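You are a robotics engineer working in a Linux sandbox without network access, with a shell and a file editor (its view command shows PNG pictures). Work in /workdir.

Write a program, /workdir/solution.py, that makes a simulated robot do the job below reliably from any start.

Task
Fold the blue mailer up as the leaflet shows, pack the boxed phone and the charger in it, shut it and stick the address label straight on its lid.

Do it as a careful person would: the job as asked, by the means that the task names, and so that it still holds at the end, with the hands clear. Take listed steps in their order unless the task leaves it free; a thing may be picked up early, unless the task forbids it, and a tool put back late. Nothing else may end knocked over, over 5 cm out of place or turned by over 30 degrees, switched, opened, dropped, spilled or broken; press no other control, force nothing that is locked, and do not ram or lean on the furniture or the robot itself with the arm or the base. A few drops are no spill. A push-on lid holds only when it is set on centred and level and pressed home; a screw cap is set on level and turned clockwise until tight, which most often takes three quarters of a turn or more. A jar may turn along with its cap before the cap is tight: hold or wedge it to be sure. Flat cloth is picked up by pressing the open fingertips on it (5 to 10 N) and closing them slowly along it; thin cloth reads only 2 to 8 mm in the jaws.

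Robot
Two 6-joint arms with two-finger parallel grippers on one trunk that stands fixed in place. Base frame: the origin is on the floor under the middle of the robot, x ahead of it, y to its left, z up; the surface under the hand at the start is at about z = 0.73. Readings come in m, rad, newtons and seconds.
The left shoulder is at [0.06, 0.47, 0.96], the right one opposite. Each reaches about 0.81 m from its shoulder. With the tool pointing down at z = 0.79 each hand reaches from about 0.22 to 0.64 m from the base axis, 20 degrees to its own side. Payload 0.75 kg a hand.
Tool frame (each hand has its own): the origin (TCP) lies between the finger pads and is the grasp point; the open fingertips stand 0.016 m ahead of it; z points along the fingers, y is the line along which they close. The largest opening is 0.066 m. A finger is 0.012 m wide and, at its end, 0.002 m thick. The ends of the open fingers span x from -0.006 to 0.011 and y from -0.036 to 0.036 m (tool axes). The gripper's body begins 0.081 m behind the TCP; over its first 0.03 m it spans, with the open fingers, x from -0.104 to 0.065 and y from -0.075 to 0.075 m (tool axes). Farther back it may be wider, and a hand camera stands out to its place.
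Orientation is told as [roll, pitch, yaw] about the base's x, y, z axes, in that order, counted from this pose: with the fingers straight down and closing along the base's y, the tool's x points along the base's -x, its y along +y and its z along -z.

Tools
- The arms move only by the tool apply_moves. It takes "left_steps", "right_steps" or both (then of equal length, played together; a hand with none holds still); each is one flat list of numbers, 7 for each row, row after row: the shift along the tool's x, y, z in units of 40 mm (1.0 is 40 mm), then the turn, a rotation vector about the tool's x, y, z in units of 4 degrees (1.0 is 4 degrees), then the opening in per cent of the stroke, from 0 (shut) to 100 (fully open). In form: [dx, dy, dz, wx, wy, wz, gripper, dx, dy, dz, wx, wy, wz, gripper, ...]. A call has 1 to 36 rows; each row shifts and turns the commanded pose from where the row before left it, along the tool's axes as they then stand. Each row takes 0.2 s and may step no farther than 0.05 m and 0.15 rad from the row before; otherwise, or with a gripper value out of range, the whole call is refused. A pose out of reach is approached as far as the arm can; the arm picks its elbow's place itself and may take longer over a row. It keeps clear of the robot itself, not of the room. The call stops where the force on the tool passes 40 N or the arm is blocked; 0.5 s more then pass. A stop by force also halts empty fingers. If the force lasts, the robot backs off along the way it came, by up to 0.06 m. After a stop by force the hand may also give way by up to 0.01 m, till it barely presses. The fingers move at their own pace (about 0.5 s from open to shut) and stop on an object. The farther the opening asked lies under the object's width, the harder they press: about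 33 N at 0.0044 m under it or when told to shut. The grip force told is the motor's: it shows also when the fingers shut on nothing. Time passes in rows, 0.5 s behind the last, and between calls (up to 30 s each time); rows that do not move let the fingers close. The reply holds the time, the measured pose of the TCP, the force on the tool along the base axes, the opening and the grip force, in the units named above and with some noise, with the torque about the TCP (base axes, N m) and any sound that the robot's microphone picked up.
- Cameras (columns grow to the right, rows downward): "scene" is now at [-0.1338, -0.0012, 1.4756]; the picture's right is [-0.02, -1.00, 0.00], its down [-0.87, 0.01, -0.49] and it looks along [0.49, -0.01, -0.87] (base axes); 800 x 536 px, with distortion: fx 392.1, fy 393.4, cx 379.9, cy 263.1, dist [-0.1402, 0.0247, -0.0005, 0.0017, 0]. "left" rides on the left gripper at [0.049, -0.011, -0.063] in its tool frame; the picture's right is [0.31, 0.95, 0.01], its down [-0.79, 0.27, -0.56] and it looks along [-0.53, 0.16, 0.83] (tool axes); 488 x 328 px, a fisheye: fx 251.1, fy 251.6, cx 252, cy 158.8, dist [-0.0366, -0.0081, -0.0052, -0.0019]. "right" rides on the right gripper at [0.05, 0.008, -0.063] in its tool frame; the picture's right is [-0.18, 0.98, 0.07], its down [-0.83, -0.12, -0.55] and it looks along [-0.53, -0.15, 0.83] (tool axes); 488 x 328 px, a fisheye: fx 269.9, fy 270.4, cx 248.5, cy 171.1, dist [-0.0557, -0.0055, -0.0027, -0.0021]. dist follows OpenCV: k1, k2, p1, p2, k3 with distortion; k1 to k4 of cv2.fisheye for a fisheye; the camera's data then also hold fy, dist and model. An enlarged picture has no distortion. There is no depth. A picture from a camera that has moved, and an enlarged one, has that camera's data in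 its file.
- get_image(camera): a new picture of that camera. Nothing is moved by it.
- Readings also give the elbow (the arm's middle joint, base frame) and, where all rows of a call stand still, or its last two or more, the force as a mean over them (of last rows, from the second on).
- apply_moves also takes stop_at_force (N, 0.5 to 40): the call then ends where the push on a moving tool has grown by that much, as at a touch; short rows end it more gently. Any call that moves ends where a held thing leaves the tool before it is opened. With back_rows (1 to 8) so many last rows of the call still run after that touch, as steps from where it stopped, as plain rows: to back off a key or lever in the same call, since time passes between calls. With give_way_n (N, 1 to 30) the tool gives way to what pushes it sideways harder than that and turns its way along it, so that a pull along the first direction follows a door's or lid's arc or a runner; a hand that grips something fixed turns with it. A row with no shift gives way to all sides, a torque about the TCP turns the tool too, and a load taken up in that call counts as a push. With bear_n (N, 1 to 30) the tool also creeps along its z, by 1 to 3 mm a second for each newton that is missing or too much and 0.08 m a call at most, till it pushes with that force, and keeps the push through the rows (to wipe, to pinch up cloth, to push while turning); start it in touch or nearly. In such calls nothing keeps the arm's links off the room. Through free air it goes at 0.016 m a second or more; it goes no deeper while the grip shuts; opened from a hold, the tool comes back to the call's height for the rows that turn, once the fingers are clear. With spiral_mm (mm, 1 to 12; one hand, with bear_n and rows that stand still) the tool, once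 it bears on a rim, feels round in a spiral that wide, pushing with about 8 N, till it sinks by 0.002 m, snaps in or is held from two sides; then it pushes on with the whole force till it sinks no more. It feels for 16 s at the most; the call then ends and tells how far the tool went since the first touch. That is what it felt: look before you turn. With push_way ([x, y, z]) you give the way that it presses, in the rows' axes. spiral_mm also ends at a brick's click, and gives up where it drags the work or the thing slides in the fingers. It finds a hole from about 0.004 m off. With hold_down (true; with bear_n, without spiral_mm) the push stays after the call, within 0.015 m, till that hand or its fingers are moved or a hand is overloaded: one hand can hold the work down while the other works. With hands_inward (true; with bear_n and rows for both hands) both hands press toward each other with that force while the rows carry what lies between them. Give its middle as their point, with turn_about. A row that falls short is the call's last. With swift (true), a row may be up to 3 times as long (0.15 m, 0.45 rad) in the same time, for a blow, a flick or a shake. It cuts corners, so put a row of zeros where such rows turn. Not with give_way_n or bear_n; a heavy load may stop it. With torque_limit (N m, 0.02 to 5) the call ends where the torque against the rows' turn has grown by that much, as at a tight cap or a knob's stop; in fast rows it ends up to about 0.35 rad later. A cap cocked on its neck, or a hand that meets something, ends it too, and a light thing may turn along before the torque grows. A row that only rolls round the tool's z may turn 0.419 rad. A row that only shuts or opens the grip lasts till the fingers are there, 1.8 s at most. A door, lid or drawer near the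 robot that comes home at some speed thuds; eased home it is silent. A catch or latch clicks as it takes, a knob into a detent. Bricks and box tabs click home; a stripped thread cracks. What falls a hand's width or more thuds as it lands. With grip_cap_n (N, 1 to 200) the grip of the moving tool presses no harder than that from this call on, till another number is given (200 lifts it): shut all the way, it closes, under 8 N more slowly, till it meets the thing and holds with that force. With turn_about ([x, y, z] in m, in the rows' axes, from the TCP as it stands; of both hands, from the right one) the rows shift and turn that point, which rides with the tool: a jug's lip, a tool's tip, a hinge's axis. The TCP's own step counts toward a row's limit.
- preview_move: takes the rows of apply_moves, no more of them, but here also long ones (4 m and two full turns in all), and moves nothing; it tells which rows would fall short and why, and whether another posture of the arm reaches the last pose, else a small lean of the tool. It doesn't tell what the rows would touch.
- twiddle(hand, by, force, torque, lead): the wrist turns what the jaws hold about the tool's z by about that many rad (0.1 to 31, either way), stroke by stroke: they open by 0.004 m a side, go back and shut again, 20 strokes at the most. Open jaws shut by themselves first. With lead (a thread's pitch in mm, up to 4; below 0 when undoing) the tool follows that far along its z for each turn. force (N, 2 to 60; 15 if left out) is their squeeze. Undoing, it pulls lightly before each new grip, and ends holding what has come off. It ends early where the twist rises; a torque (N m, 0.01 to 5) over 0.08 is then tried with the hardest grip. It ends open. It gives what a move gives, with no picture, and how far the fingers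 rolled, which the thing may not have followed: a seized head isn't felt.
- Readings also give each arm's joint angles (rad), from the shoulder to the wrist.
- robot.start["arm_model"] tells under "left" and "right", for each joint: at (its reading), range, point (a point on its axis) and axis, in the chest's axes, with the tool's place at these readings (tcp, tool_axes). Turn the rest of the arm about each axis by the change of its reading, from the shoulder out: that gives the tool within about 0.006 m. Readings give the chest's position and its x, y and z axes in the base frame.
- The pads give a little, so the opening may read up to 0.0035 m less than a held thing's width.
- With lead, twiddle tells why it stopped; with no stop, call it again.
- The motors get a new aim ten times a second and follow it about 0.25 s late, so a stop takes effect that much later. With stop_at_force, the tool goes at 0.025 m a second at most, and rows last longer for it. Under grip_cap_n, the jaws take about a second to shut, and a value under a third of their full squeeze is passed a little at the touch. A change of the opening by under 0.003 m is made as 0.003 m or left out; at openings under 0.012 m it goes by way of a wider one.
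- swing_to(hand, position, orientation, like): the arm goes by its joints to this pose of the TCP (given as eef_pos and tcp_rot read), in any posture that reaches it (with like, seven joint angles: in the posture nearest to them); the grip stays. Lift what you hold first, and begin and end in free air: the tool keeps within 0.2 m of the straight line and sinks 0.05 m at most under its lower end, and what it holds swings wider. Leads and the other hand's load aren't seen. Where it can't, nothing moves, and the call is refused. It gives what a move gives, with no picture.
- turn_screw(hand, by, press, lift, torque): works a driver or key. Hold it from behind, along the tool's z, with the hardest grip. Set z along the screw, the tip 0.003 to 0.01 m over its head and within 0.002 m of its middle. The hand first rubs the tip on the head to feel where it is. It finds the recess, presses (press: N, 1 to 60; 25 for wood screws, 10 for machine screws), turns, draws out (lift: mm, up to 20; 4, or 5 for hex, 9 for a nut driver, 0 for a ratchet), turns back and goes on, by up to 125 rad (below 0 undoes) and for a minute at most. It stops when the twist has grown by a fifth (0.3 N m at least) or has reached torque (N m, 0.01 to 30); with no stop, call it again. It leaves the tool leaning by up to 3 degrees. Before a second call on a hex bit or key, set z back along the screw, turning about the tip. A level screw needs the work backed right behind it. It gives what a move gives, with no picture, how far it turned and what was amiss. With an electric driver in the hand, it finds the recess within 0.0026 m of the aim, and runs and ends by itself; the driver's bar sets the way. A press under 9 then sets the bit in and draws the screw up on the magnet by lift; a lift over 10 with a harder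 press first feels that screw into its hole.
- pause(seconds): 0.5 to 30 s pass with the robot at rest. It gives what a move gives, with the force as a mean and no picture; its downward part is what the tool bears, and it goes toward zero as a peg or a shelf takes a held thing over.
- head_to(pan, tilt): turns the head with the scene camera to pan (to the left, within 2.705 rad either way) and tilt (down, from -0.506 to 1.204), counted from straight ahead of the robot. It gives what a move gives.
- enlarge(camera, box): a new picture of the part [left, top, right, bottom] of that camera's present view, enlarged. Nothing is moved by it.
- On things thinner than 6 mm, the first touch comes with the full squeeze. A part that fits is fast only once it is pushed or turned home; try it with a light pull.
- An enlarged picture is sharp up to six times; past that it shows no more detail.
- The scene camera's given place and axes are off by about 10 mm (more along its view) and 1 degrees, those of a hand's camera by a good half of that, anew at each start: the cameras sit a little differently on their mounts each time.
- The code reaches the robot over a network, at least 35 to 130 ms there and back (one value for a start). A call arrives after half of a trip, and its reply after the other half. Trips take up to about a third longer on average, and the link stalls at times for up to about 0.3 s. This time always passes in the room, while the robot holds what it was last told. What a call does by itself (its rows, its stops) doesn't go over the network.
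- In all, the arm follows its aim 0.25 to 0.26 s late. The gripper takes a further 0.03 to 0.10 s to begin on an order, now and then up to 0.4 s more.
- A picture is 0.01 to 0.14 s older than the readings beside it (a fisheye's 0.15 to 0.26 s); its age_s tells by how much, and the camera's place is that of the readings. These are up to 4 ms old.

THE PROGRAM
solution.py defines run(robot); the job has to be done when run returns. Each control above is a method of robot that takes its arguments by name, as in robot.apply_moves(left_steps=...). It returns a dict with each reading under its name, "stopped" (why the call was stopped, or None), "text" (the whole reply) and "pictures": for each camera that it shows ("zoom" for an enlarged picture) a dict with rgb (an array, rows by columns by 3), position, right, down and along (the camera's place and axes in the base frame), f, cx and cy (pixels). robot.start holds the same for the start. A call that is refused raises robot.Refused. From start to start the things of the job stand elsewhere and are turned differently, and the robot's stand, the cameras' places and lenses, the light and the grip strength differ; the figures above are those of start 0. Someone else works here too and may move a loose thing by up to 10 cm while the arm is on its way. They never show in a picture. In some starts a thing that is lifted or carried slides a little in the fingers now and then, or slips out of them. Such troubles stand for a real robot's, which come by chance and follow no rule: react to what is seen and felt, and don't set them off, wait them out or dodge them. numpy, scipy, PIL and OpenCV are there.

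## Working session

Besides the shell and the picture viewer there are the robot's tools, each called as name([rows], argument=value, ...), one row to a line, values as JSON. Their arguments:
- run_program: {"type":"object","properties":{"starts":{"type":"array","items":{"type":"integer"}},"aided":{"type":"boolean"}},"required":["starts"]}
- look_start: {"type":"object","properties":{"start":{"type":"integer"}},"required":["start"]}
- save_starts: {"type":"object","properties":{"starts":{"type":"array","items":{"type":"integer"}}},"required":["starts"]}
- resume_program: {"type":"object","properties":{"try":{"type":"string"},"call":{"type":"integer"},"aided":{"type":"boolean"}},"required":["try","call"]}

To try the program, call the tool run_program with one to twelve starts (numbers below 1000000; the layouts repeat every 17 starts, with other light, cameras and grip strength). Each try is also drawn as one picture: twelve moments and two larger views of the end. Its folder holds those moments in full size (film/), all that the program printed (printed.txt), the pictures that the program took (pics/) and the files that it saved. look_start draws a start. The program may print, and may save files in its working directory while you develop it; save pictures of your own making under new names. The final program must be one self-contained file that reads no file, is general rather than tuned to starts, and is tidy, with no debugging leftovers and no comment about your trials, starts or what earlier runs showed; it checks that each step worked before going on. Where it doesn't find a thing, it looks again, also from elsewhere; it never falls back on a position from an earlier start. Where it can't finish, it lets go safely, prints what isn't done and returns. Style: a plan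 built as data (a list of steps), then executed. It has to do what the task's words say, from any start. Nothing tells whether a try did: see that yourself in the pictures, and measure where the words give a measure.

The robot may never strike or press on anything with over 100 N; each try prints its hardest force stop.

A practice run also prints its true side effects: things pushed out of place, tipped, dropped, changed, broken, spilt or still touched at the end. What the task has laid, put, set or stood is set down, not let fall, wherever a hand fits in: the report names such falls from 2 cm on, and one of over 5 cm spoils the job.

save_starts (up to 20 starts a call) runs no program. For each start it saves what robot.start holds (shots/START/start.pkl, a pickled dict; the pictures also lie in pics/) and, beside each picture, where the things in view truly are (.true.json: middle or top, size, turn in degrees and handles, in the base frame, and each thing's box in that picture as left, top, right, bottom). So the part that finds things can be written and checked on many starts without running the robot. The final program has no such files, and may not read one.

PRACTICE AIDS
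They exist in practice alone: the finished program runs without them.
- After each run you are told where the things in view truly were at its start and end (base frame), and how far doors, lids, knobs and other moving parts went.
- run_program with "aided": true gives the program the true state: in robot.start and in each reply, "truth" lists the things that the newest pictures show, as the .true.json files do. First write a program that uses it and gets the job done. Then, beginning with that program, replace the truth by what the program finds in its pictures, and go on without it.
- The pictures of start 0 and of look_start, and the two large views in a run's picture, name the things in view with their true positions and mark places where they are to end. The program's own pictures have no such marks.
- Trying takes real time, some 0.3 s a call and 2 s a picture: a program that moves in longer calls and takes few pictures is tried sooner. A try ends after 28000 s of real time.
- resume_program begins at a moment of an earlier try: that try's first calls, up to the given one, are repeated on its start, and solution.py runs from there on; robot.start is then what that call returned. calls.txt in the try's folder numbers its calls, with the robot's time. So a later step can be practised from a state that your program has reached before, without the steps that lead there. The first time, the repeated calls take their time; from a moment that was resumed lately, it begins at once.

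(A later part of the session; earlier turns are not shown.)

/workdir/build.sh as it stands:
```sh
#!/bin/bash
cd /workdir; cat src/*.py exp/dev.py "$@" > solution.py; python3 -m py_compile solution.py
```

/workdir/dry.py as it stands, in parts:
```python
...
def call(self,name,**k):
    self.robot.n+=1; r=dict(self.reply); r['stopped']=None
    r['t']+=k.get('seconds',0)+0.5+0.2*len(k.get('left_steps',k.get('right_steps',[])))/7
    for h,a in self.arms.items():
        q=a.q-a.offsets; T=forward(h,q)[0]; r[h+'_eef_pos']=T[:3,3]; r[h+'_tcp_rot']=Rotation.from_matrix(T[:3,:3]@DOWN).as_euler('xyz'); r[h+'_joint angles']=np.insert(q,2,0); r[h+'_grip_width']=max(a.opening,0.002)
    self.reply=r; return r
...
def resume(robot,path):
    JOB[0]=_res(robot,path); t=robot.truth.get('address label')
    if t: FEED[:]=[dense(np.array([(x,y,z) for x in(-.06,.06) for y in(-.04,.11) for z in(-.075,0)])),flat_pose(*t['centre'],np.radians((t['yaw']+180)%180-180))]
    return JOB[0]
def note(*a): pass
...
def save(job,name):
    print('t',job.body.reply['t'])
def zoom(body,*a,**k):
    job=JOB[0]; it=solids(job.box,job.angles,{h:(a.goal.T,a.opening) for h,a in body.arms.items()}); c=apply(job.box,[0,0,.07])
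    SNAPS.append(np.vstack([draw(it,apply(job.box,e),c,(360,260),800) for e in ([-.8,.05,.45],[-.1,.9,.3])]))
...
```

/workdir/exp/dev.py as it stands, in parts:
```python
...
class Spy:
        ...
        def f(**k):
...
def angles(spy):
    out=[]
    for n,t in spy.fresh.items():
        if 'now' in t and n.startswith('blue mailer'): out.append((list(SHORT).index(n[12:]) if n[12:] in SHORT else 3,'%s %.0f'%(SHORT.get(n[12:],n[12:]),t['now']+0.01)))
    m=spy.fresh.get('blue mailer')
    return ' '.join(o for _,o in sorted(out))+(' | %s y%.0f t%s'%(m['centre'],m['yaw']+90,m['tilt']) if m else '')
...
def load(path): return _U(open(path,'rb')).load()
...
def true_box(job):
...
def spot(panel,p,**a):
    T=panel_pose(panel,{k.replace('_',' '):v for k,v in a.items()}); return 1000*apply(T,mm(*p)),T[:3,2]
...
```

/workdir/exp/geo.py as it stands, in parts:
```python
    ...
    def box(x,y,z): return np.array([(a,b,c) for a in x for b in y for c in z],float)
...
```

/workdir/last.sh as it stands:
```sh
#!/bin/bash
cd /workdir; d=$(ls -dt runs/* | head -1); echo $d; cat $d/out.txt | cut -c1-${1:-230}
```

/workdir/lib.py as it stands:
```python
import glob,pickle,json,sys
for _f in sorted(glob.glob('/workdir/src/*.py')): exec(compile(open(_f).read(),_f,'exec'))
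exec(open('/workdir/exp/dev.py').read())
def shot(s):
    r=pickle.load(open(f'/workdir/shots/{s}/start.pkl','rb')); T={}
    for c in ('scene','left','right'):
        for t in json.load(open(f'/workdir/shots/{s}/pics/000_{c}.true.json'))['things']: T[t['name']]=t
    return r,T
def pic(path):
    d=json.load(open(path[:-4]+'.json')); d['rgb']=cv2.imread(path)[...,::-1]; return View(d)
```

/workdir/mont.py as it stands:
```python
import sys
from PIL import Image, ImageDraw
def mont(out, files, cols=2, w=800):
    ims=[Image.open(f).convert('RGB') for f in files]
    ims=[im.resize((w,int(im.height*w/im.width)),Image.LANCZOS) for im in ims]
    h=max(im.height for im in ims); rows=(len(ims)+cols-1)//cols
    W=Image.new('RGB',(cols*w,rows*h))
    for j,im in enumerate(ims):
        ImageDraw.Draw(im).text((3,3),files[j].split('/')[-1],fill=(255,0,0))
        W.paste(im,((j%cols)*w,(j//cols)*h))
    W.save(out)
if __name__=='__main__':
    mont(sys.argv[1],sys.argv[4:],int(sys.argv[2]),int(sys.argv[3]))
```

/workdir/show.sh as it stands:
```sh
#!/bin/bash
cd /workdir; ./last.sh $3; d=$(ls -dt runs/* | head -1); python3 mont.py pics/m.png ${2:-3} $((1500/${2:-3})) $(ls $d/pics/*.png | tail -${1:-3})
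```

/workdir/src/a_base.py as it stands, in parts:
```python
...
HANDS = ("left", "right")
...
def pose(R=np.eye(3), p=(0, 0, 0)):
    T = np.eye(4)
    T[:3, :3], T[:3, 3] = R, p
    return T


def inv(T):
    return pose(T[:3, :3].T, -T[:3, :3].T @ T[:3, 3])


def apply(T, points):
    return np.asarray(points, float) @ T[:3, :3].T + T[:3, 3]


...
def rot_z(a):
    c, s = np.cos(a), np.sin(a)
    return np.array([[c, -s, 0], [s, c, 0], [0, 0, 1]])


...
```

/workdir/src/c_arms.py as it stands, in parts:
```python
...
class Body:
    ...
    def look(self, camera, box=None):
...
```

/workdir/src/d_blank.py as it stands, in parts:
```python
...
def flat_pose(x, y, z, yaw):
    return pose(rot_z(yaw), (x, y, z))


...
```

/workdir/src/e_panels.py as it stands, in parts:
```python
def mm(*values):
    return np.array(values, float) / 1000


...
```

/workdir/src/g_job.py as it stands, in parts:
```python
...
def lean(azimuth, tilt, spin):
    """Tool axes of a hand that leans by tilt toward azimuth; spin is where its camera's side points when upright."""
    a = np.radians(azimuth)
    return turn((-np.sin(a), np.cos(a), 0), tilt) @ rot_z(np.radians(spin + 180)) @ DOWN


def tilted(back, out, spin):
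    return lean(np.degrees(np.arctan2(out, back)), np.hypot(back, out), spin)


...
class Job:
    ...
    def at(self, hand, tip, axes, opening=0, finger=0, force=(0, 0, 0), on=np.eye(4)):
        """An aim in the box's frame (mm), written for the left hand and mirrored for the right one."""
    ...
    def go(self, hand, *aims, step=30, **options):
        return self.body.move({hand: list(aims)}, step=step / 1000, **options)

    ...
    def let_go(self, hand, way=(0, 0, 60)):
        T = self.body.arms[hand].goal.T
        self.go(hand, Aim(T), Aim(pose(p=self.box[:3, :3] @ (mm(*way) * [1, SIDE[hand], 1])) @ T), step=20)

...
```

```bash
cd /workdir && cat runs/049_start8/out.txt | cut -c1-200; echo; cat runs/050_start8/out.txt | cut -c1-200; python3 - <<'E'
import json
for t in json.load(open('/workdir/shots/8/pics/000_scene.true.json'))['things']: print(t)
E
```

```text
#360 on [12 -3 98] e[-0.6  1.1 -1.2] F[5 2 6] q5 1.0 g0.0 49/80/91/90 [0.368, 0.033, 0.728] y2 t0
#362 off [11 -3 97] e[-1.6  1.  -2.1] F[2 1 3] q5 1.0 g0.0 50/78/91/90 [0.367, 0.033, 0.728] y2 t0
#363 at [-66   0 128] e[-2.2 -0.4 -0.1] F[-1  5  1] q5 0.7 g0.0 50/78/91/90 [0.367, 0.033, 0.728] y2 t0
#364 95 [-48   2  93] e[ 1.5  1.9 -1.7] F[-3 -2  2] q5 0.6 g0.0 56/103/91/90 [0.365, 0.033, 0.728] y2 t0
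#365 110 [-43   1  87] e[-0.9  1.5 -2.4] F[-6  5  2] q5 0.6 g0.0 56/119/91/90 [0.365, 0.033, 0.728] y2 t0
#366 122 [-38   1  85] e[-3.1  1.1 -1.5] F[-8  3  2] q5 0.6 g0.0 58/117/91/90 [0.371, 0.033, 0.728] y1 t0
#368 58 [ 0 -2 89] e[-5.8  1.9 -3. ] F[3 0 4] q5 1.0 g0.0 64/111/91/90 [0.374, 0.034, 0.728] y0 t0
#369 65 [-4 -1 81] e[-6.5  2.5 -4.6] F[2 0 3] q5 1.0 g0.0 71/104/91/90 [0.374, 0.034, 0.728] y0 t0
#370 tucked [-4 -1 81] e[-6.8  2.7 -4.7] F[3 0 3] q5 1.0 g0.0 71/103/91/90 [0.374, 0.034, 0.728] y0 t0
CHECKPOINT tucked call 371 t 780.1
#372 (72, 6) [-5 -3 74] e[-4.9  0.6 -5.7] F[0 2 4] q5 1.0 g0.0 77/100/91/90 [0.374, 0.034, 0.728] y0 t0
#373 (80, 8) [-6 -4 64] e[-3.4 -0.4 -8.7] F[2 1 4] q5 1.0 g0.0 87/93/91/89 [0.374, 0.034, 0.728] y0 t0
#374 (86, 10) [-6 -5 59] e[-3.  -1.3 -7.8] F[ 0 -1  8] q5 1.0 g0.0 91/89/91/89 [0.374, 0.034, 0.728] y0 t0
#375 (90, 10) [-6 -5 59] e[-2.6 -1.3 -4.1] F[-5 -3 11] q5 1.0 g0.0 91/89/91/89 [0.374, 0.034, 0.728] y0 t0
#376 (90, 16) [-6 -5 58] e[-2.3 -1.4 -5.2] F[ 2  3 17] q5 1.0 g0.0 92/89/91/89 [0.374, 0.034, 0.728] y0 t0
#377 (90, 24) [-6 -5 58] e[-2.2 -1.4 -5.4] F[-3 -1 29] q5 1.0 g0.0 92/89/91/89 [0.374, 0.034, 0.728] y0 t0
#379 free [-4 -5 87] e[-0.5 -0.6 -6. ] F[ 4  4 -5] q5 1.0 g0.0 70/103/91/89 [0.385, 0.034, 0.737] y0 t9
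#382 later [ -90 -200  148] e[ 0.5  0.4 -1.6] F[ 4  3 -1] q5 0.9 g0.0 63/105/?/89 [0.382, -0.014, 0.728] y-5 t0
CHECKPOINT shut call 382 t 819.8

#372 off [ -3 -12 136] e[-1.2  0.2  0.5] F[ 4  5 -3] q5 1.0 g0.0 41/87/91/90 [0.373, 0.033, 0.728] y0 t0
#375 (72, 2) [-30  30  86] e[-1.4  0.4 -2. ] F[ 4 -1  3] q5 0.9 g0.0 73/87/91/90 [0.373, 0.034, 0.728] y0 t0
#376 (80, 2) [-33  30  75] e[-0.9  0.3 -1.3] F[2 1 4] q5 0.9 g0.0 80/76/91/90 [0.373, 0.034, 0.728] y0 t0
#377 (86, 2) [-34  30  69] e[-0.7  0.2  1.1] F[1 1 8] q5 0.9 g0.0 84/67/91/91 [0.373, 0.034, 0.728] y0 t0
#378 (90, 3) [-34  30  66] e[-0.2  0.2  4. ] F[-1  3 12] q5 0.9 g0.0 86/56/91/91 [0.373, 0.034, 0.728] y0 t0
#379 (90, 7) [-34  30  65] e[-0.3  0.3  3.4] F[ 1  2 16] q5 0.9 g0.0 86/52/91/91 [0.373, 0.034, 0.728] y0 t0
#382 free [-21  30 104] e[ 0.3  0.4 -0.1] F[-1  0 -3] q5 1.0 g0.0 60/70/91/91 [0.373, 0.033, 0.728] y0 t0
#385 free [-21  29 103] e[ 0.1 -1.2 -0.8] F[-1  0 -3] q5 1.0 g0.0 60/67/91/91 [0.372, 0.033, 0.728] y0 t0
#388 free [-21  30 105] e[0.8 0.4 0.7] F[ 0  0 -3] q5 1.0 g0.0 59/67/91/91 [0.372, 0.031, 0.728] y0 t0
#391 later [-91 199 150] e[-0.5 -0.7 -0.2] F[ 4 -3  0] q5 0.9 g0.0 53/67/91/91 [0.372, 0.032, 0.728] y0 t0
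CHECKPOINT shut call 391 t 881.5
{'name': 'blue mailer', 'centre': [0.338, 0.002, 0.728], 'size': [0.186, 0.103, 0.003], 'yaw': -83.0, 'tilt': 0, 'foot_top_z': [0.727, 0.73], 'box': [367, 323, 451, 367]}
{'name': 'boxed phone', 'centre': [0.522, 0.42, 0.735], 'size': [0.132, 0.056, 0.017], 'yaw': -39.0, 'tilt': 0, 'foot_top_z': [0.727, 0.744], 'box': [230, 254, 284, 295]}
{'name': 'blue mailer inside', 'top': [0.342, 0.002, 0.73], 'size': [0.142, 0.076], 'yaw': -83.0}
{'name': 'charger', 'centre': [0.52, 0.267, 0.736], 'size': [0.054, 0.039, 0.018], 'yaw': -76.0, 'tilt': 0, 'foot_top_z': [0.727, 0.745], 'box': [301, 269, 322, 285]}
{'name': 'address label', 'centre': [0.505, -0.302, 0.802], 'size': [0.056, 0.076, 0.0], 'yaw': -90.0, 'tilt': 0, 'foot_top_z': [0.802, 0.803], 'box': [520, 263, 547, 288]}
{'name': 'blue mailer left inner wall', 'centre': [0.315, 0.188, 0.728], 'handles': [[0.312, 0.209, 0.728]], 'moves': 'turns', 'axis': [0.99, 0.12, 0.0], 'pivot': [0.318, 0.159, 0.728], 'now': -0.0, 'shut_open': [90.0, 0.0], 'box': [313, 329, 340, 367]}
{'name': 'blue mailer left wall top', 'centre': [0.319, 0.156, 0.728], 'moves': 'turns', 'axis': [0.99, 0.12, 0.0], 'pivot': [0.319, 0.153, 0.728], 'now': -0.0, 'shut_open': [90.0, 0.0], 'box': [338, 329, 343, 367]}
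{'name': 'blue mailer left outer wall', 'centre': [0.323, 0.124, 0.728], 'moves': 'turns', 'axis': [0.99, 0.12, 0.0], 'pivot': [0.326, 0.094, 0.728], 'now': -0.0, 'shut_open': [90.0, 0.0], 'box': [341, 327, 368, 369]}
{'name': 'blue mailer left back ear', 'centre': [0.403, 0.123, 0.728], 'handles': [[0.397, 0.139, 0.728]], 'moves': 'turns', 'axis': [0.99, 0.12, 0.0], 'pivot': [0.408, 0.101, 0.728], 'now': 0.0, 'shut_open': [90.0, 0.0], 'box': [350, 307, 369, 327]}
{'name': 'blue mailer left lid wing', 'centre': [0.484, 0.124, 0.728], 'handles': [[0.492, 0.146, 0.728]], 'moves': 'turns', 'axis': [0.99, 0.12, 0.0], 'pivot': [0.485, 0.103, 0.728], 'now': 0.0, 'shut_open': [90.0, 0.0], 'box': [352, 279, 372, 306]}
{'name': 'blue mailer left front ear', 'centre': [0.245, 0.103, 0.728], 'handles': [[0.247, 0.121, 0.728]], 'moves': 'turns', 'axis': [0.99, 0.12, 0.0], 'pivot': [0.246, 0.081, 0.728], 'now': -0.0, 'shut_open': [90.0, 0.0], 'box': [348, 367, 370, 388]}
{'name': 'blue mailer back wall', 'centre': [0.418, 0.012, 0.728], 'moves': 'turns', 'axis': [0.12, -0.99, 0.0], 'pivot': [0.389, 0.008, 0.728], 'now': -0.0, 'shut_open': [90.0, 0.0], 'box': [369, 304, 443, 327]}
{'name': 'blue mailer right front ear', 'centre': [0.273, -0.12, 0.728], 'handles': [[0.278, -0.136, 0.728]], 'moves': 'turns', 'axis': [-0.99, -0.12, 0.0], 'pivot': [0.268, -0.098, 0.728], 'now': -0.0, 'shut_open': [90.0, 0.0], 'box': [450, 361, 474, 386]}
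{'name': 'blue mailer front wall', 'centre': [0.258, -0.008, 0.728], 'moves': 'turns', 'axis': [-0.12, 0.99, 0.0], 'pivot': [0.287, -0.005, 0.728], 'now': 0.0, 'shut_open': [90.0, 0.0], 'box': [369, 362, 454, 389]}
{'name': 'blue mailer right outer wall', 'centre': [0.353, -0.12, 0.728], 'moves': 'turns', 'axis': [-0.99, -0.12, 0.0], 'pivot': [0.349, -0.091, 0.728], 'now': -0.0, 'shut_open': [90.0, 0.0], 'box': [445, 321, 478, 363]}
{'name': 'blue mailer lid', 'centre': [0.497, 0.021, 0.728], 'moves': 'turns', 'axis': [0.12, -0.99, 0.0], 'pivot': [0.447, 0.015, 0.728], 'now': -0.0, 'shut_open': [90.0, 0.0], 'box': [371, 275, 437, 306]}
```

```bash
cd /workdir && ls pics | head -80; ls runs/049_start8 runs/049_start8/pics
```

```text
a.png
b.png
dry.png
m.png
starts0.png
starts1.png
top.png
runs/049_start8:
calls.txt
ck_shut.pkl
ck_tucked.pkl
film
film.png
out.txt
pics
printed.txt
solution.py

runs/049_start8/pics:
420_zoom.json
420_zoom.png
430_zoom.json
430_zoom.png
434_zoom.json
434_zoom.png
445_zoom.json
445_zoom.png
447_zoom.json
447_zoom.png
```

```bash
cd /workdir && cat > exp/e30.py <<'E'
def main(robot):
    job=resume(robot,'049_start8/ck_tucked.pkl'); body=job.body; L,R=HANDS; N=('LID','TF','BW','FW','Lwg','Rwg'); job.touch=['flap','lid']; true_box(job)
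    def P(l,F=2,off=0,d=55):
        p,n=spot('lid',(110.4+d,4,0),back=90,lid=l); return job.at(R,p-n*(off+1),tilted(20,54,175),0,0,F*n)
    def Q(l,F=2,off=0,d=80):
        p,n=spot('lid',(110.4+d,45,0),back=90,lid=l); return job.at(L,p-n*off,tilted(0,15,180),0,0,F*n)
    for l,F in ((72,3),(78,3),(82,3),(85,3)):
        job.angles['lid']=l; job.go(R,P(l,F),step=3,rest=2); note(job,R,(l,F),*N)
    job.go(L,Q(88,0,40),Q(88,0,6)); job.go(L,Q(90,4),step=3,rest=2); note(job,L,'on',*N)
    job.go(R,P(85,0),P(85,0,12),step=2); note(job,R,'up',*N)
    job.let_go(R,(0,20,40)); note(job,R,'off',*N); job.go(R,job.at(R,(-20,200,170),tilted(0,20,180)))
    for l in (90,86,82,76,70,60):
        job.go(L,Q(l,0),step=2,rest=2); note(job,L,l,*N)
    job.go(L,Q(60,0,30),job.at(L,(-90,200,150),tilted(0,10,180))); zoom(body,job.box,(0,0,0.04),0.15)
    body.call('pause',seconds=15); note(job,L,'later',*N)
    save(job,'shut')
E
python3 dry.py exp/s1.py exp/e30.py 2>&1 | awk '!s[$1$2$3$4]++'; ./build.sh exp/s1.py exp/e30.py
```

```text
  main:8 r body 10(rrail/right outer)
  main:10 r body 10(rrail/right outer)
t 824.1999999999998
```

resume_program(try="049_start8", call=371, aided=true)

```text
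start 8: the program ran to its end; ended at 825 s after 18 calls; force stops 0; side effects: none; picture: runs/051_start8/film.png
truly, at the start (base frame, m): blue mailer middle [0.338, 0.002, 0.728], turned -83.0 degrees; boxed phone middle [0.522, 0.42, 0.735], turned -39.0 degrees; blue mailer inside top [0.342, 0.002, 0.73], turned -83.0 degrees; charger middle [0.52, 0.267, 0.736], turned -76.0 degrees; address label middle [0.505, -0.302, 0.802], turned -90.0 degrees; blue mailer left inner wall middle [0.315, 0.188, 0.728], turned to -0.0 degrees (shut 90.0, open 0.0); blue mailer left wall top middle [0.319, 0.156, 0.728], turned to -0.0 degrees (shut 90.0, open 0.0); blue mailer left outer wall middle [0.323, 0.124, 0.728], turned to -0.0 degrees (shut 90.0, open 0.0); blue mailer left back ear middle [0.403, 0.123, 0.728], turned to 0.0 degrees (shut 90.0, open 0.0); blue mailer left lid wing middle [0.484, 0.124, 0.728], turned to 0.0 degrees (shut 90.0, open 0.0); blue mailer left front ear middle [0.245, 0.103, 0.728], turned to -0.0 degrees (shut 90.0, open 0.0); blue mailer back wall middle [0.418, 0.012, 0.728], turned to -0.0 degrees (shut 90.0, open 0.0); blue mailer right front ear middle [0.273, -0.12, 0.728], turned to -0.0 degrees (shut 90.0, open 0.0); blue mailer front wall middle [0.258, -0.008, 0.728], turned to 0.0 degrees (shut 90.0, open 0.0); blue mailer right outer wall middle [0.353, -0.12, 0.728], turned to -0.0 degrees (shut 90.0, open 0.0); blue mailer lid middle [0.497, 0.021, 0.728], turned to -0.0 degrees (shut 90.0, open 0.0)
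truly, at the end (base frame, m): blue mailer middle [0.374, 0.033, 0.728], turned -90.0 degrees; boxed phone middle [0.372, 0.034, 0.738], turned -91.0 degrees; address label middle [0.505, -0.302, 0.802], turned -90.0 degrees; blue mailer right wall top middle [0.374, -0.057, 0.787], turned to 93.9 degrees (shut 90.0, open 0.0); blue mailer left wall top middle [0.374, 0.124, 0.787], turned to 92.3 degrees (shut 90.0, open 0.0); blue mailer left front ear middle [0.345, 0.124, 0.757], turned to 89.4 degrees (shut 90.0, open 0.0); blue mailer right outer wall middle [0.374, -0.06, 0.758], turned to 89.6 degrees (shut 90.0, open 0.0); blue mailer right front ear middle [0.344, -0.057, 0.757], turned to 89.4 degrees (shut 90.0, open 0.0); blue mailer right lid wing middle [0.374, -0.047, 0.764], turned to 94.0 degrees (shut 90.0, open 0.0); blue mailer right inner wall middle [0.374, -0.053, 0.758], turned to 85.4 degrees (shut 90.0, open 0.0); blue mailer left outer wall middle [0.374, 0.127, 0.758], turned to 89.5 degrees (shut 90.0, open 0.0); blue mailer left lid wing middle [0.375, 0.115, 0.764], turned to 91.1 degrees (shut 90.0, open 0.0); blue mailer left inner wall middle [0.374, 0.12, 0.758], turned to 87.0 degrees (shut 90.0, open 0.0); blue mailer lid middle [0.374, 0.033, 0.786], turned to 90.5 degrees (shut 90.0, open 0.0); blue mailer front wall middle [0.322, 0.034, 0.758], turned to 89.1 degrees (shut 90.0, open 0.0); blue mailer tuck flap middle [0.325, 0.034, 0.758], turned to 89.1 degrees (shut 90.0, open 0.0)
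truly, parts that move: blue mailer left inner wall turns from 90 (shut) to 0 (open) degrees: -0 at the start, -0 to 87 on the way, 87 at the end; blue mailer left wall top turns from 90 (shut) to 0 (open) degrees: -0 at the start, -0 to 92.3 on the way, 92.3 at the end; blue mailer left outer wall turns from 90 (shut) to 0 (open) degrees: -0 at the start, -0 to 89.5 on the way, 89.5 at the end; blue mailer left back ear turns from 90 (shut) to 0 (open) degrees: 0 at the start, 0 to 0 on the way, 0 at the end; blue mailer left lid wing turns from 90 (shut) to 0 (open) degrees: 0 at the start, 0 to 91.1 on the way, 91.1 at the end; blue mailer left front ear turns from 90 (shut) to 0 (open) degrees: -0 at the start, -0 to 89.4 on the way, 89.4 at the end; blue mailer back wall turns from 90 (shut) to 0 (open) degrees: -0 at the start, -0 to 91.3 on the way, 91.3 at the end; blue mailer right front ear turns from 90 (shut) to 0 (open) degrees: -0 at the start, -0 to 89.4 on the way, 89.4 at the end
```

```bash
cd /workdir && ./show.sh 1 2
```

```text
runs/051_start8
#372 (72, 3) [-2 -4 76] e[-2.4  0.4 -3.9] F[ 3  4 -2] q5 0.9 g0.0 74/102/91/90/91/94 [0.374, 0.033, 0.728] y0 t0
#373 (78, 3) [-2 -3 72] e[-0.1  0.8 -2.2] F[ 0 -1  5] q5 0.9 g0.0 77/100/91/90/91/94 [0.374, 0.033, 0.728] y0 t0
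#374 (82, 3) [-3 -4 69] e[ 0.1  0.4 -1.2] F[0 1 5] q5 0.9 g0.0 80/98/91/90/91/94 [0.374, 0.033, 0.728] y0 t0
#375 (85, 3) [-3 -4 68] e[0.3 0.3 0.2] F[2 2 4] q5 0.9 g0.0 81/97/91/90/91/94 [0.374, 0.033, 0.728] y0 t0
#377 on [-30  48  59] e[-2.   2.6 -2.7] F[1 0 5] q5 0.7 g0.0 90/89/91/89/91/94 [0.374, 0.033, 0.728] y0 t0
#378 up [-4 -5 76] e[-2.1 -1.5 -4. ] F[ 0  0 -3] q5 0.9 g0.0 90/89/91/89/91/94 [0.374, 0.033, 0.728] y0 t0
#379 off [  0 -24 119] e[ 0.2 -0.6 -0.5] F[ 4  5 -3] q5 1.0 g0.0 91/89/91/89/91/94 [0.374, 0.033, 0.728] y0 t0
#381 90 [-30  47  59] e[-1.5  1.8 -3.2] F[-1  0 -2] q5 0.7 g0.0 91/89/91/89/91/94 [0.374, 0.033, 0.728] y0 t0
#382 86 [-30  45  66] e[-1.7 -0.3 -1.7] F[ 0  0 -3] q5 0.7 g0.0 91/89/91/89/91/94 [0.374, 0.033, 0.728] y0 t0
#383 82 [-30  44  71] e[-2.  -0.6 -2.3] F[-1  1 -3] q5 0.7 g0.0 91/89/91/89/91/94 [0.374, 0.033, 0.728] y0 t0
#384 76 [-25  45  82] e[0.6 0.3 0.6] F[ 0  0 -3] q5 0.8 g0.0 91/89/91/89/91/94 [0.374, 0.033, 0.728] y0 t0
#385 70 [-23  46  91] e[0.6 1.1 1.4] F[-2  0 -3] q5 0.8 g0.0 91/89/91/89/91/94 [0.374, 0.033, 0.728] y0 t0
#386 60 [-17  46 102] e[-0.   0.5  0.3] F[-1  0 -4] q5 0.8 g0.0 91/89/91/89/91/94 [0.374, 0.033, 0.728] y0 t0
#389 later [-90 201 149] e[-0.5  0.7 -1.1] F[ 3 -3 -1] q5 0.9 g0.0 91/89/?/89/91/94 [0.374, 0.033, 0.728] y0 t0
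CHECKPOINT shut call 389 t 825.4
```

View /workdir/pics/m.png

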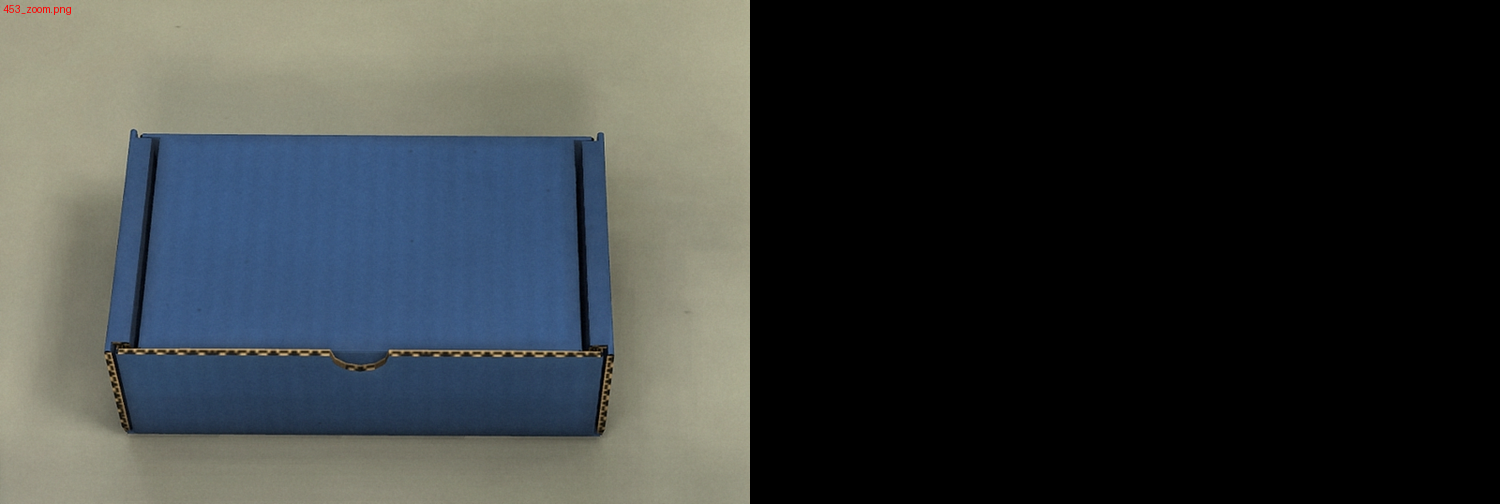

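```bash
cd /workdir; ls runs/050_start8/pics; python3 mont.py pics/m.png 1 1200 $(ls runs/050_start8/pics/*.png | tail -1); python3 - <<'E'
import json
for s in range(17):
  for t in json.load(open(f'/workdir/shots/{s}/pics/000_scene.true.json'))['things']:
    if 'label' in t['name'] or 'feed' in t['name']: print(s,t)
E
python3 - <<'E'
import json
print(json.load(open('/workdir/start0/pics/000_scene.json')))
E
```

```text
435_zoom.json
435_zoom.png
456_zoom.json
456_zoom.png
458_zoom.json
458_zoom.png
0 {'name': 'address label', 'centre': [0.404, -0.347, 0.805], 'size': [0.056, 0.076, 0.0], 'yaw': -83.0, 'tilt': 0, 'foot_top_z': [0.805, 0.806], 'box': [515, 175, 550, 205]}
0 {'name': 'label feeder', 'centre': [0.449, -0.342, 0.768], 'size': [0.12, 0.118, 0.075], 'yaw': -83.0, 'tilt': 0, 'foot_top_z': [0.73, 0.805], 'box': [487, 152, 558, 214]}
1 {'name': 'address label', 'centre': [0.507, -0.308, 0.808], 'size': [0.056, 0.076, 0.0], 'yaw': -49.0, 'tilt': 0, 'foot_top_z': [0.808, 0.809], 'box': [472, 266, 516, 297]}
2 {'name': 'address label', 'centre': [0.458, -0.342, 0.807], 'size': [0.056, 0.076, 0.0], 'yaw': -114.0, 'tilt': 0, 'foot_top_z': [0.807, 0.808], 'box': [539, 250, 571, 281]}
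3 {'name': 'address label', 'centre': [0.278, -0.305, 0.811], 'size': [0.056, 0.076, 0.0], 'yaw': -94.0, 'tilt': 0, 'foot_top_z': [0.81, 0.811], 'box': [485, 223, 517, 253]}
4 {'name': 'address label', 'centre': [0.49, -0.326, 0.801], 'size': [0.056, 0.076, 0.0], 'yaw': -93.0, 'tilt': 0, 'foot_top_z': [0.8, 0.801], 'box': [563, 158, 596, 190]}
5 {'name': 'address label', 'centre': [0.428, -0.215, 0.806], 'size': [0.056, 0.076, 0.0], 'yaw': -114.0, 'tilt': 0, 'foot_top_z': [0.805, 0.806], 'box': [509, 135, 544, 168]}
6 {'name': 'address label', 'centre': [0.45, -0.358, 0.807], 'size': [0.056, 0.076, 0.0], 'yaw': -115.0, 'tilt': 0, 'foot_top_z': [0.807, 0.808], 'box': [484, 187, 509, 212]}
7 {'name': 'address label', 'centre': [0.442, -0.308, 0.803], 'size': [0.056, 0.076, 0.0], 'yaw': -83.0, 'tilt': 0, 'foot_top_z': [0.802, 0.803], 'box': [637, 226, 667, 261]}
8 {'name': 'address label', 'centre': [0.505, -0.302, 0.802], 'size': [0.056, 0.076, 0.0], 'yaw': -90.0, 'tilt': 0, 'foot_top_z': [0.802, 0.803], 'box': [520, 263, 547, 288]}
9 {'name': 'address label', 'centre': [0.512, -0.209, 0.796], 'size': [0.056, 0.076, 0.0], 'yaw': -77.0, 'tilt': 0, 'foot_top_z': [0.795, 0.796], 'box': [543, 147, 575, 173]}
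10 {'name': 'address label', 'centre': [0.399, -0.221, 0.806], 'size': [0.056, 0.076, 0.0], 'yaw': -109.0, 'tilt': 0, 'foot_top_z': [0.805, 0.806], 'box': [534, 123, 577, 167]}
11 {'name': 'address label', 'centre': [0.354, -0.286, 0.806], 'size': [0.056, 0.076, 0.0], 'yaw': -66.0, 'tilt': 0, 'foot_top_z': [0.805, 0.807], 'box': [505, 211, 555, 252]}
11 {'name': 'label feeder', 'centre': [0.395, -0.267, 0.768], 'size': [0.12, 0.118, 0.075], 'yaw': -66.0, 'tilt': 0, 'foot_top_z': [0.731, 0.806], 'box': [467, 184, 556, 267]}
12 {'name': 'address label', 'centre': [0.474, -0.288, 0.81], 'size': [0.056, 0.076, 0.0], 'yaw': -95.0, 'tilt': 0, 'foot_top_z': [0.809, 0.81], 'box': [562, 243, 588, 274]}
13 {'name': 'address label', 'centre': [0.458, -0.444, 0.795], 'size': [0.056, 0.076, 0.0], 'yaw': -106.0, 'tilt': 0, 'foot_top_z': [0.795, 0.796], 'box': [529, 173, 561, 201]}
14 {'name': 'address label', 'centre': [0.478, -0.389, 0.809], 'size': [0.056, 0.076, 0.0], 'yaw': -79.0, 'tilt': 0, 'foot_top_z': [0.809, 0.81], 'box': [550, 180, 580, 205]}
15 {'name': 'address label', 'centre': [0.468, -0.375, 0.804], 'size': [0.056, 0.076, 0.0], 'yaw': -114.0, 'tilt': 0, 'foot_top_z': [0.804, 0.805], 'box': [530, 236, 560, 267]}
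16 {'name': 'address label', 'centre': [0.513, -0.297, 0.806], 'size': [0.056, 0.076, 0.0], 'yaw': -102.0, 'tilt': 0, 'foot_top_z': [0.806, 0.807], 'box': [544, 215, 573, 245]}
{'position': [-0.1338, -0.0012, 1.4756], 'right': [-0.017, -0.9999, 0.0], 'down': [-0.8722, 0.0148, -0.4889], 'along': [0.4888, -0.0083, -0.8724], 'f': 392.1, 'cx': 379.9, 'cy': 263.1, 'fy': 393.4, 'dist': [-0.1402, 0.0247, -0.0005, 0.0017, 0], 'model': 'radial', 'age_s': 0.031}
```

View /workdir/pics/m.png

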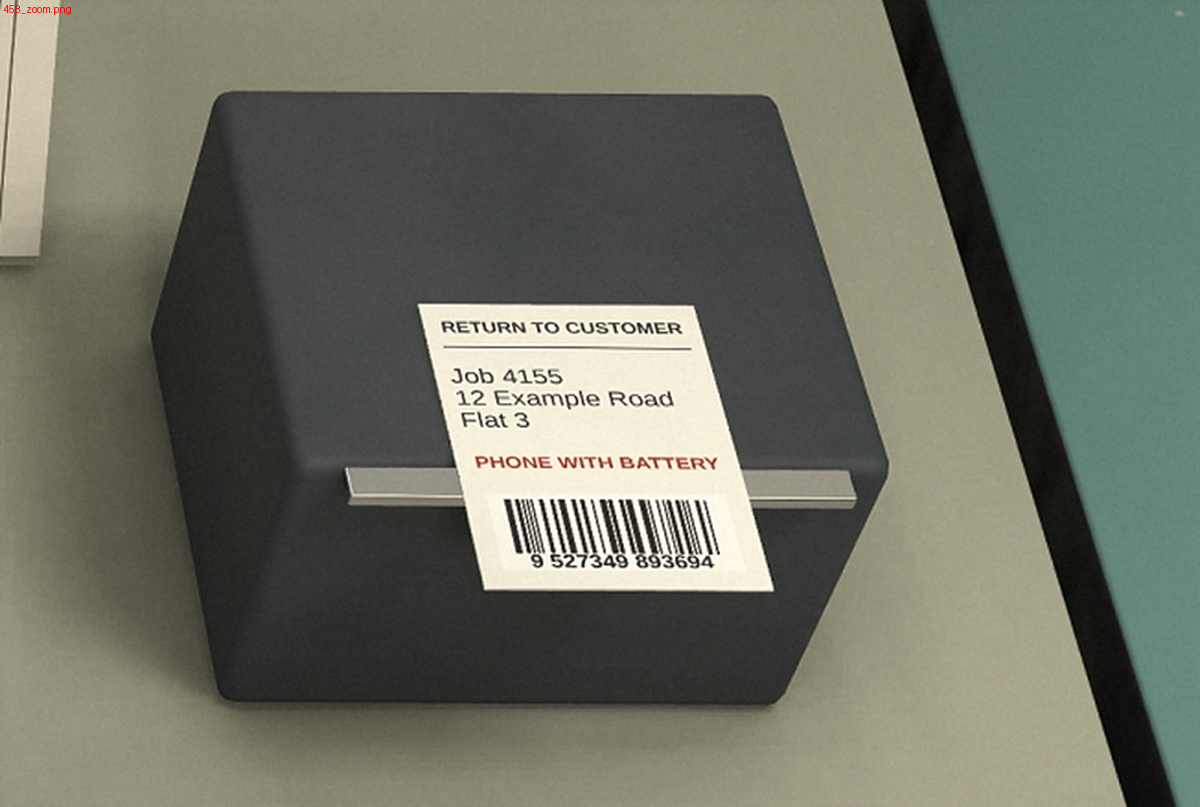

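View /workdir/start0/pics/000_scene.png

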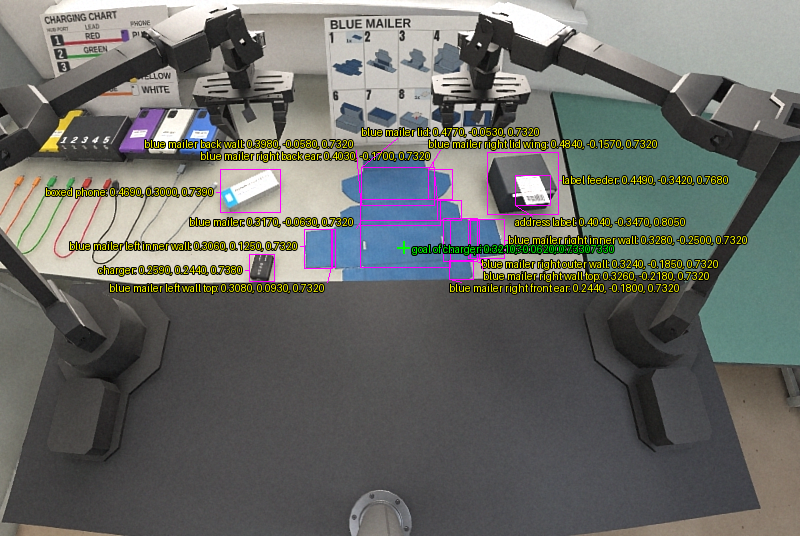

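```bash
cd /workdir && cat > exp/e31.py <<'E'
def lab(job,tag):
    t=job.body.robot.fresh.get('address label'); f=job.body.robot.fresh.get('label feeder'); note(job,'right',tag,'LID')
    if t: print('      label',apply(inv(job.box),t['centre'])*1000,t['yaw'],t['tilt'],t['size'],t['foot_top_z'],f and f['centre'])
def on_label(job,frame,g=0,dip=12,az=115,off=0,up=0,F=(0,0,0),deep=9):
    keep,job.box=job.box,frame; R=lean(az,90-dip,az+90)
    A=job.at('right',np.array([-30,28-deep,up])+off*rot_z(np.radians(az))[:,0],R,g,0,F); job.box=keep
    return A
def main(robot):
    job=resume(robot,'051_start8/ck_shut.pkl'); body=job.body; L,R=HANDS; job.touch=['lid']; true_box(job)
    t=robot.truth['address label']; P=flat_pose(*t['centre'],np.radians(t['yaw']+90))
    job.go(R,on_label(job,P,20,35,100,50,60),on_label(job,P,20,off=35)); zoom(body,P,(-0.02,0,0),0.09)
    job.go(R,on_label(job,P,20),step=4,rest=2); lab(job,'at'); zoom(body,P,(-0.02,0,0),0.09); body.look(R)
    job.go(R,on_label(job,P,0),step=4,rest=4); lab(job,'shut'); zoom(body,P,(-0.02,0,0),0.09); body.look(R)
    for up in (5,10,20,40):
        job.go(R,on_label(job,P,0,up=up),step=2,rest=1); lab(job,up)
        if up in(10,40): zoom(body,P,(-0.02,0,0),0.09); body.look(R)
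    save(job,'label')
    G=job.box@pose(p=mm(0,-18,60.5))
    job.go(R,on_label(job,G,0,20,100,up=50),step=20); lab(job,'over'); zoom(body,G,(0,0,0),0.09)
E
python3 dry.py exp/s1.py exp/e31.py 2>&1 | awk '!s[$1$2$3$4]++'; ./build.sh exp/s1.py exp/e31.py
```

```text
  main:11 r feed 0(rfinger-1)
  main:12 r feed -13(rfinger-1)
  main:13 r feed -7(rfinger-1)
  main:15 r feed -5(rfinger-1)
  main:15 r feed 0(rfinger-1)
  main:15 r feed 9(rfinger-1)
t 840.6999999999999
```

resume_program(try="051_start8", call=389, aided=true)

```text
start 8: the program ran to its end; ended at 847 s after 18 calls; force stops 0; side effects: post label is still touched; picture: runs/052_start8/film.png
truly, at the start (base frame, m): blue mailer middle [0.338, 0.002, 0.728], turned -83.0 degrees; boxed phone middle [0.522, 0.42, 0.735], turned -39.0 degrees; blue mailer inside top [0.342, 0.002, 0.73], turned -83.0 degrees; charger middle [0.52, 0.267, 0.736], turned -76.0 degrees; address label middle [0.505, -0.302, 0.802], turned -90.0 degrees; blue mailer left inner wall middle [0.315, 0.188, 0.728], turned to -0.0 degrees (shut 90.0, open 0.0); blue mailer left wall top middle [0.319, 0.156, 0.728], turned to -0.0 degrees (shut 90.0, open 0.0); blue mailer left outer wall middle [0.323, 0.124, 0.728], turned to -0.0 degrees (shut 90.0, open 0.0); blue mailer left back ear middle [0.403, 0.123, 0.728], turned to 0.0 degrees (shut 90.0, open 0.0); blue mailer left lid wing middle [0.484, 0.124, 0.728], turned to 0.0 degrees (shut 90.0, open 0.0); blue mailer left front ear middle [0.245, 0.103, 0.728], turned to -0.0 degrees (shut 90.0, open 0.0); blue mailer back wall middle [0.418, 0.012, 0.728], turned to -0.0 degrees (shut 90.0, open 0.0); blue mailer right front ear middle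 [0.273, -0.12, 0.728], turned to -0.0 degrees (shut 90.0, open 0.0); blue mailer front wall middle [0.258, -0.008, 0.728], turned to 0.0 degrees (shut 90.0, open 0.0); blue mailer right outer wall middle [0.353, -0.12, 0.728], turned to -0.0 degrees (shut 90.0, open 0.0); blue mailer lid middle [0.497, 0.021, 0.728], turned to -0.0 degrees (shut 90.0, open 0.0)
truly, at the end (base frame, m): blue mailer middle [0.374, 0.033, 0.728], turned -90.0 degrees; boxed phone middle [0.372, 0.034, 0.738], turned -91.0 degrees; address label middle [0.367, 0.017, 0.822], turned -73.0 degrees; blue mailer right wall top middle [0.374, -0.057, 0.787], turned to 93.9 degrees (shut 90.0, open 0.0); blue mailer lid middle [0.374, 0.033, 0.786], turned to 90.5 degrees (shut 90.0, open 0.0); blue mailer right lid wing middle [0.374, -0.047, 0.764], turned to 94.0 degrees (shut 90.0, open 0.0); blue mailer right front ear middle [0.344, -0.057, 0.757], turned to 89.4 degrees (shut 90.0, open 0.0); blue mailer right inner wall middle [0.374, -0.053, 0.758], turned to 85.4 degrees (shut 90.0, open 0.0); blue mailer right outer wall middle [0.374, -0.06, 0.758], turned to 89.6 degrees (shut 90.0, open 0.0); blue mailer tuck flap middle [0.325, 0.034, 0.758], turned to 89.1 degrees (shut 90.0, open 0.0); blue mailer front wall middle [0.322, 0.034, 0.758], turned to 89.1 degrees (shut 90.0, open 0.0); blue mailer back wall middle [0.425, 0.033, 0.758], turned to 91.3 degrees (shut 90.0, open 0.0); blue mailer left wall top middle [0.374, 0.124, 0.787], turned to 92.3 degrees (shut 90.0, open 0.0); blue mailer left lid wing middle [0.375, 0.115, 0.764], turned to 91.1 degrees (shut 90.0, open 0.0); blue mailer left inner wall middle [0.374, 0.12, 0.758], turned to 87.0 degrees (shut 90.0,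 open 0.0); blue mailer left outer wall middle [0.374, 0.127, 0.758], turned to 89.5 degrees (shut 90.0, open 0.0)
truly, parts that move: blue mailer left inner wall turns from 90 (shut) to 0 (open) degrees: -0 at the start, -0 to 87 on the way, 87 at the end; blue mailer left wall top turns from 90 (shut) to 0 (open) degrees: -0 at the start, -0 to 92.3 on the way, 92.3 at the end; blue mailer left outer wall turns from 90 (shut) to 0 (open) degrees: -0 at the start, -0 to 89.5 on the way, 89.5 at the end; blue mailer left back ear turns from 90 (shut) to 0 (open) degrees: 0 at the start, 0 to 0 on the way, 0 at the end; blue mailer left lid wing turns from 90 (shut) to 0 (open) degrees: 0 at the start, 0 to 91.1 on the way, 91.1 at the end; blue mailer left front ear turns from 90 (shut) to 0 (open) degrees: -0 at the start, -0 to -0 on the way, -0 at the end; blue mailer back wall turns from 90 (shut) to 0 (open) degrees: -0 at the start, -0 to 91.3 on the way, 91.3 at the end; blue mailer right front ear turns from 90 (shut) to 0 (open) degrees: -0 at the start, -0 to 89.4 on the way, 89.4 at the end
```

```bash
cd /workdir && ./show.sh 10 4
```

```text
runs/052_start8
#392 at [ 103 -355   73] e[-0.2 -1.1 -1.8] F[-3  0  3] q5 1.3 g18.7 91 
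      label [ 133.3 -334.9   75. ] -90.0 0 [0.056, 0.076, 0.0] [0.802, 0.803] [0.55, -0.302, 0.764]
#395 shut [ 104 -355   77] e[ 0.8 -0.7  1.6] F[-9 -3 14] q5 1.3 g0.4 91 [0.374, 0.033, 0.728] y0 t0
      label [ 133.3 -334.9   77. ] -90.0 0 [0.056, 0.076, 0.0] [0.802, 0.806] [0.55, -0.302, 0.764]
#398 5 [ 104 -354   79] e[ 0.7 -0.3 -1.2] F[ 3  0 -4] q5 1.3 g0.0 91 [0.374, 0.033, 0.728] y0 t0
      label [ 133.3 -334.9   78. ] -90.0 0 [0.056, 0.076, 0.0] [0.802, 0.808] [0.55, -0.302, 0.764]
#399 10 [ 103 -354   84] e[-0.1  0.1 -1.3] F[ 3  0 -5] q5 1.3 g0.0 91 [0.374, 0.033, 0.728] y0 t0
      label [ 132.3 -333.9   80. ] -90.0 7 [0.056, 0.076, 0.0] [0.802, 0.813] [0.55, -0.302, 0.764]
#402 20 [ 103 -354   94] e[-0.5  0.2 -1.1] F[ 3 -1 -4] q5 1.2 g0.0 91 [0.374, 0.033, 0.728] y0 t0
      label [ 132.3 -334.9   85. ] -89.0 16 [0.056, 0.076, 0.0] [0.802, 0.823] [0.55, -0.302, 0.764]
#403 40 [ 105 -354  113] e[ 1.4  0.2 -1.9] F[ 4 -1 -4] q5 1.2 g0.0 91 [0.374, 0.033, 0.728] y0 t0
      label [ 133.3 -334.9  102. ] -89.0 19 [0.056, 0.076, 0.0] [0.816, 0.842] [0.55, -0.302, 0.764]
CHECKPOINT label call 405 t 842.0
#406 over [-29 -39 108] e[ 0.7 -1.7 -2.9] F[-2 -3  2] q5 0.8 g0.0 91 [0.374, 0.033, 0.728] y0 t0
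      label [ -6.5 -16.6  95. ] -73.0 27 [0.056, 0.076, 0.0] [0.804, 0.84] None
```

View /workdir/pics/m.png

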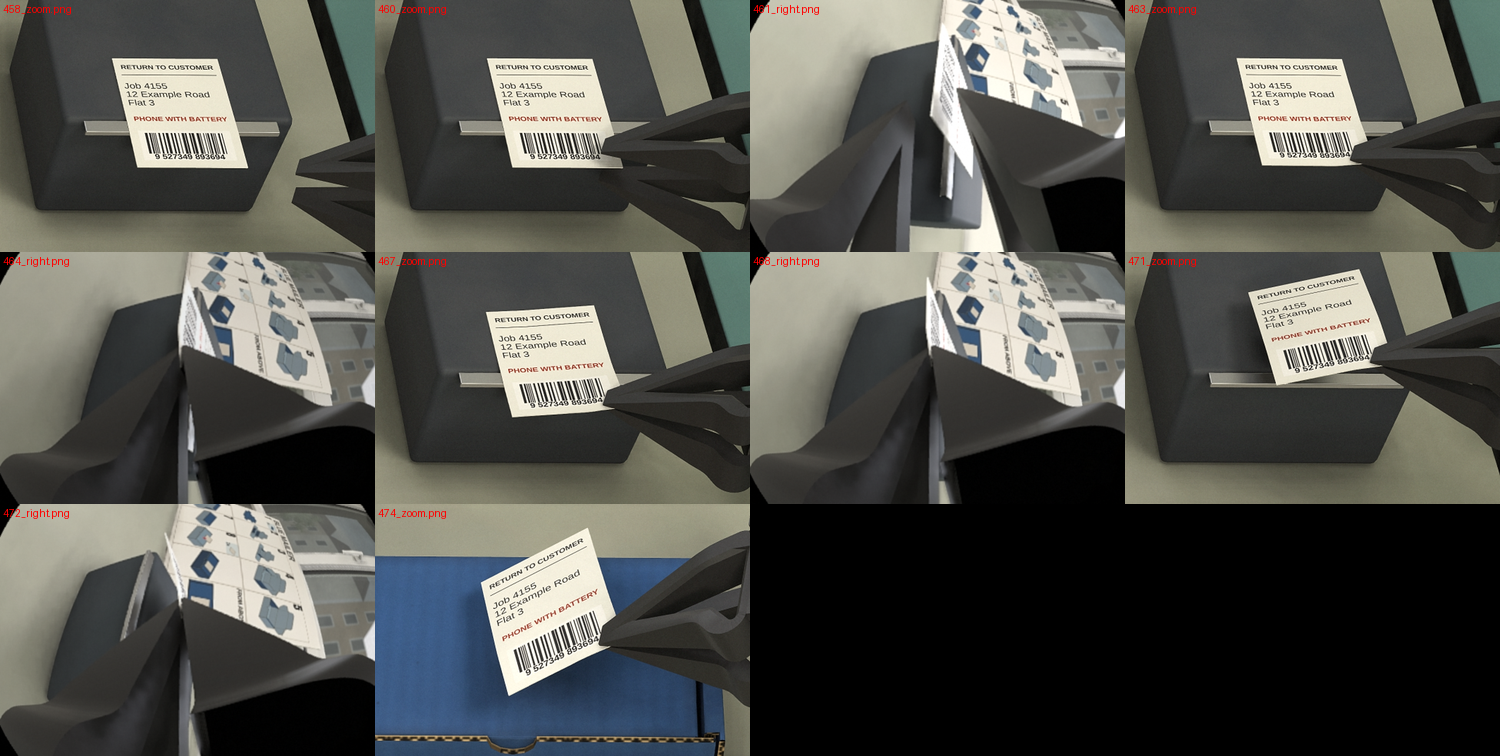

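```bash
cd /workdir && sed -n '1,7p' exp/e31.py >> exp/s1.py && cat > exp/e32.py <<'E'
def main(robot):
    job=resume(robot,'052_start8/ck_label.pkl'); body=job.body; L,R=HANDS; job.touch=['lid']
    G=job.box@pose(p=mm(0,-18,60.5))
    job.go(R,on_label(job,G,0,15,up=50),step=20); lab(job,'over')
    for up in (30,24,18,12):
        job.go(R,on_label(job,G,0,15,up=up),step=3,rest=1); lab(job,up)
        if up in(24,12): zoom(body,G,(0,0,0),0.09)
    def Q(x,y,z,F=0,g=40): return job.at(L,(x,y-18,60.5+z),tilted(0,12,90),g,0,(0,0,-F))
    job.go(L,job.at(L,(-20,120,150),tilted(0,12,90),40),Q(5,18,40)); job.go(L,Q(5,18,0),Q(5,18,0,5),step=4); lab(job,'pin'); zoom(body,G,(0,0,0),0.09)
    job.go(R,on_label(job,G,10,15,up=12),step=3,rest=3); lab(job,'open'); zoom(body,G,(0,0,0),0.09); body.look(R)
    for off in (4,8,14,30):
        job.go(R,on_label(job,G,10,15,up=12,off=off),step=2); lab(job,('off',off))
        if off in(8,30): zoom(body,G,(0,0,0),0.09)
    body.look(R)
    job.go(R,on_label(job,G,10,35,100,up=70,off=80)); save(job,'laid')
    job.go(L,Q(5,18,0),Q(5,18,25),step=8); lab(job,'free'); zoom(body,G,(0,0,0),0.09)
    for y in (0,-20,20):
        for g in (18,58):
            job.go(L,Q(0,y,15,0,g),Q(0,y,0,0,g),Q(0,y,0,6,g),Q(0,y,0,6,g),Q(0,y,0,6,g),Q(0,y,15,0,g),step=6); lab(job,(y,g))
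    job.go(L,job.at(L,(-20,200,150),tilted(0,12,90),40)); zoom(body,G,(0,0,0),0.09); lab(job,'end')
E
python3 dry.py exp/s1.py exp/e32.py 2>&1 | awk '!s[$1$2$3$4]++'; ./build.sh exp/s1.py exp/e32.py
```

```text
  main:4 r feed 4(rfinger-1)
  main:10 r fing 0(rfinger-1/right top)
  main:12 r fing 1(rfinger-1/right top)
  main:12 r plat 11(rmotor) fing 1(rfinger-1/right top)
t 868.3
```

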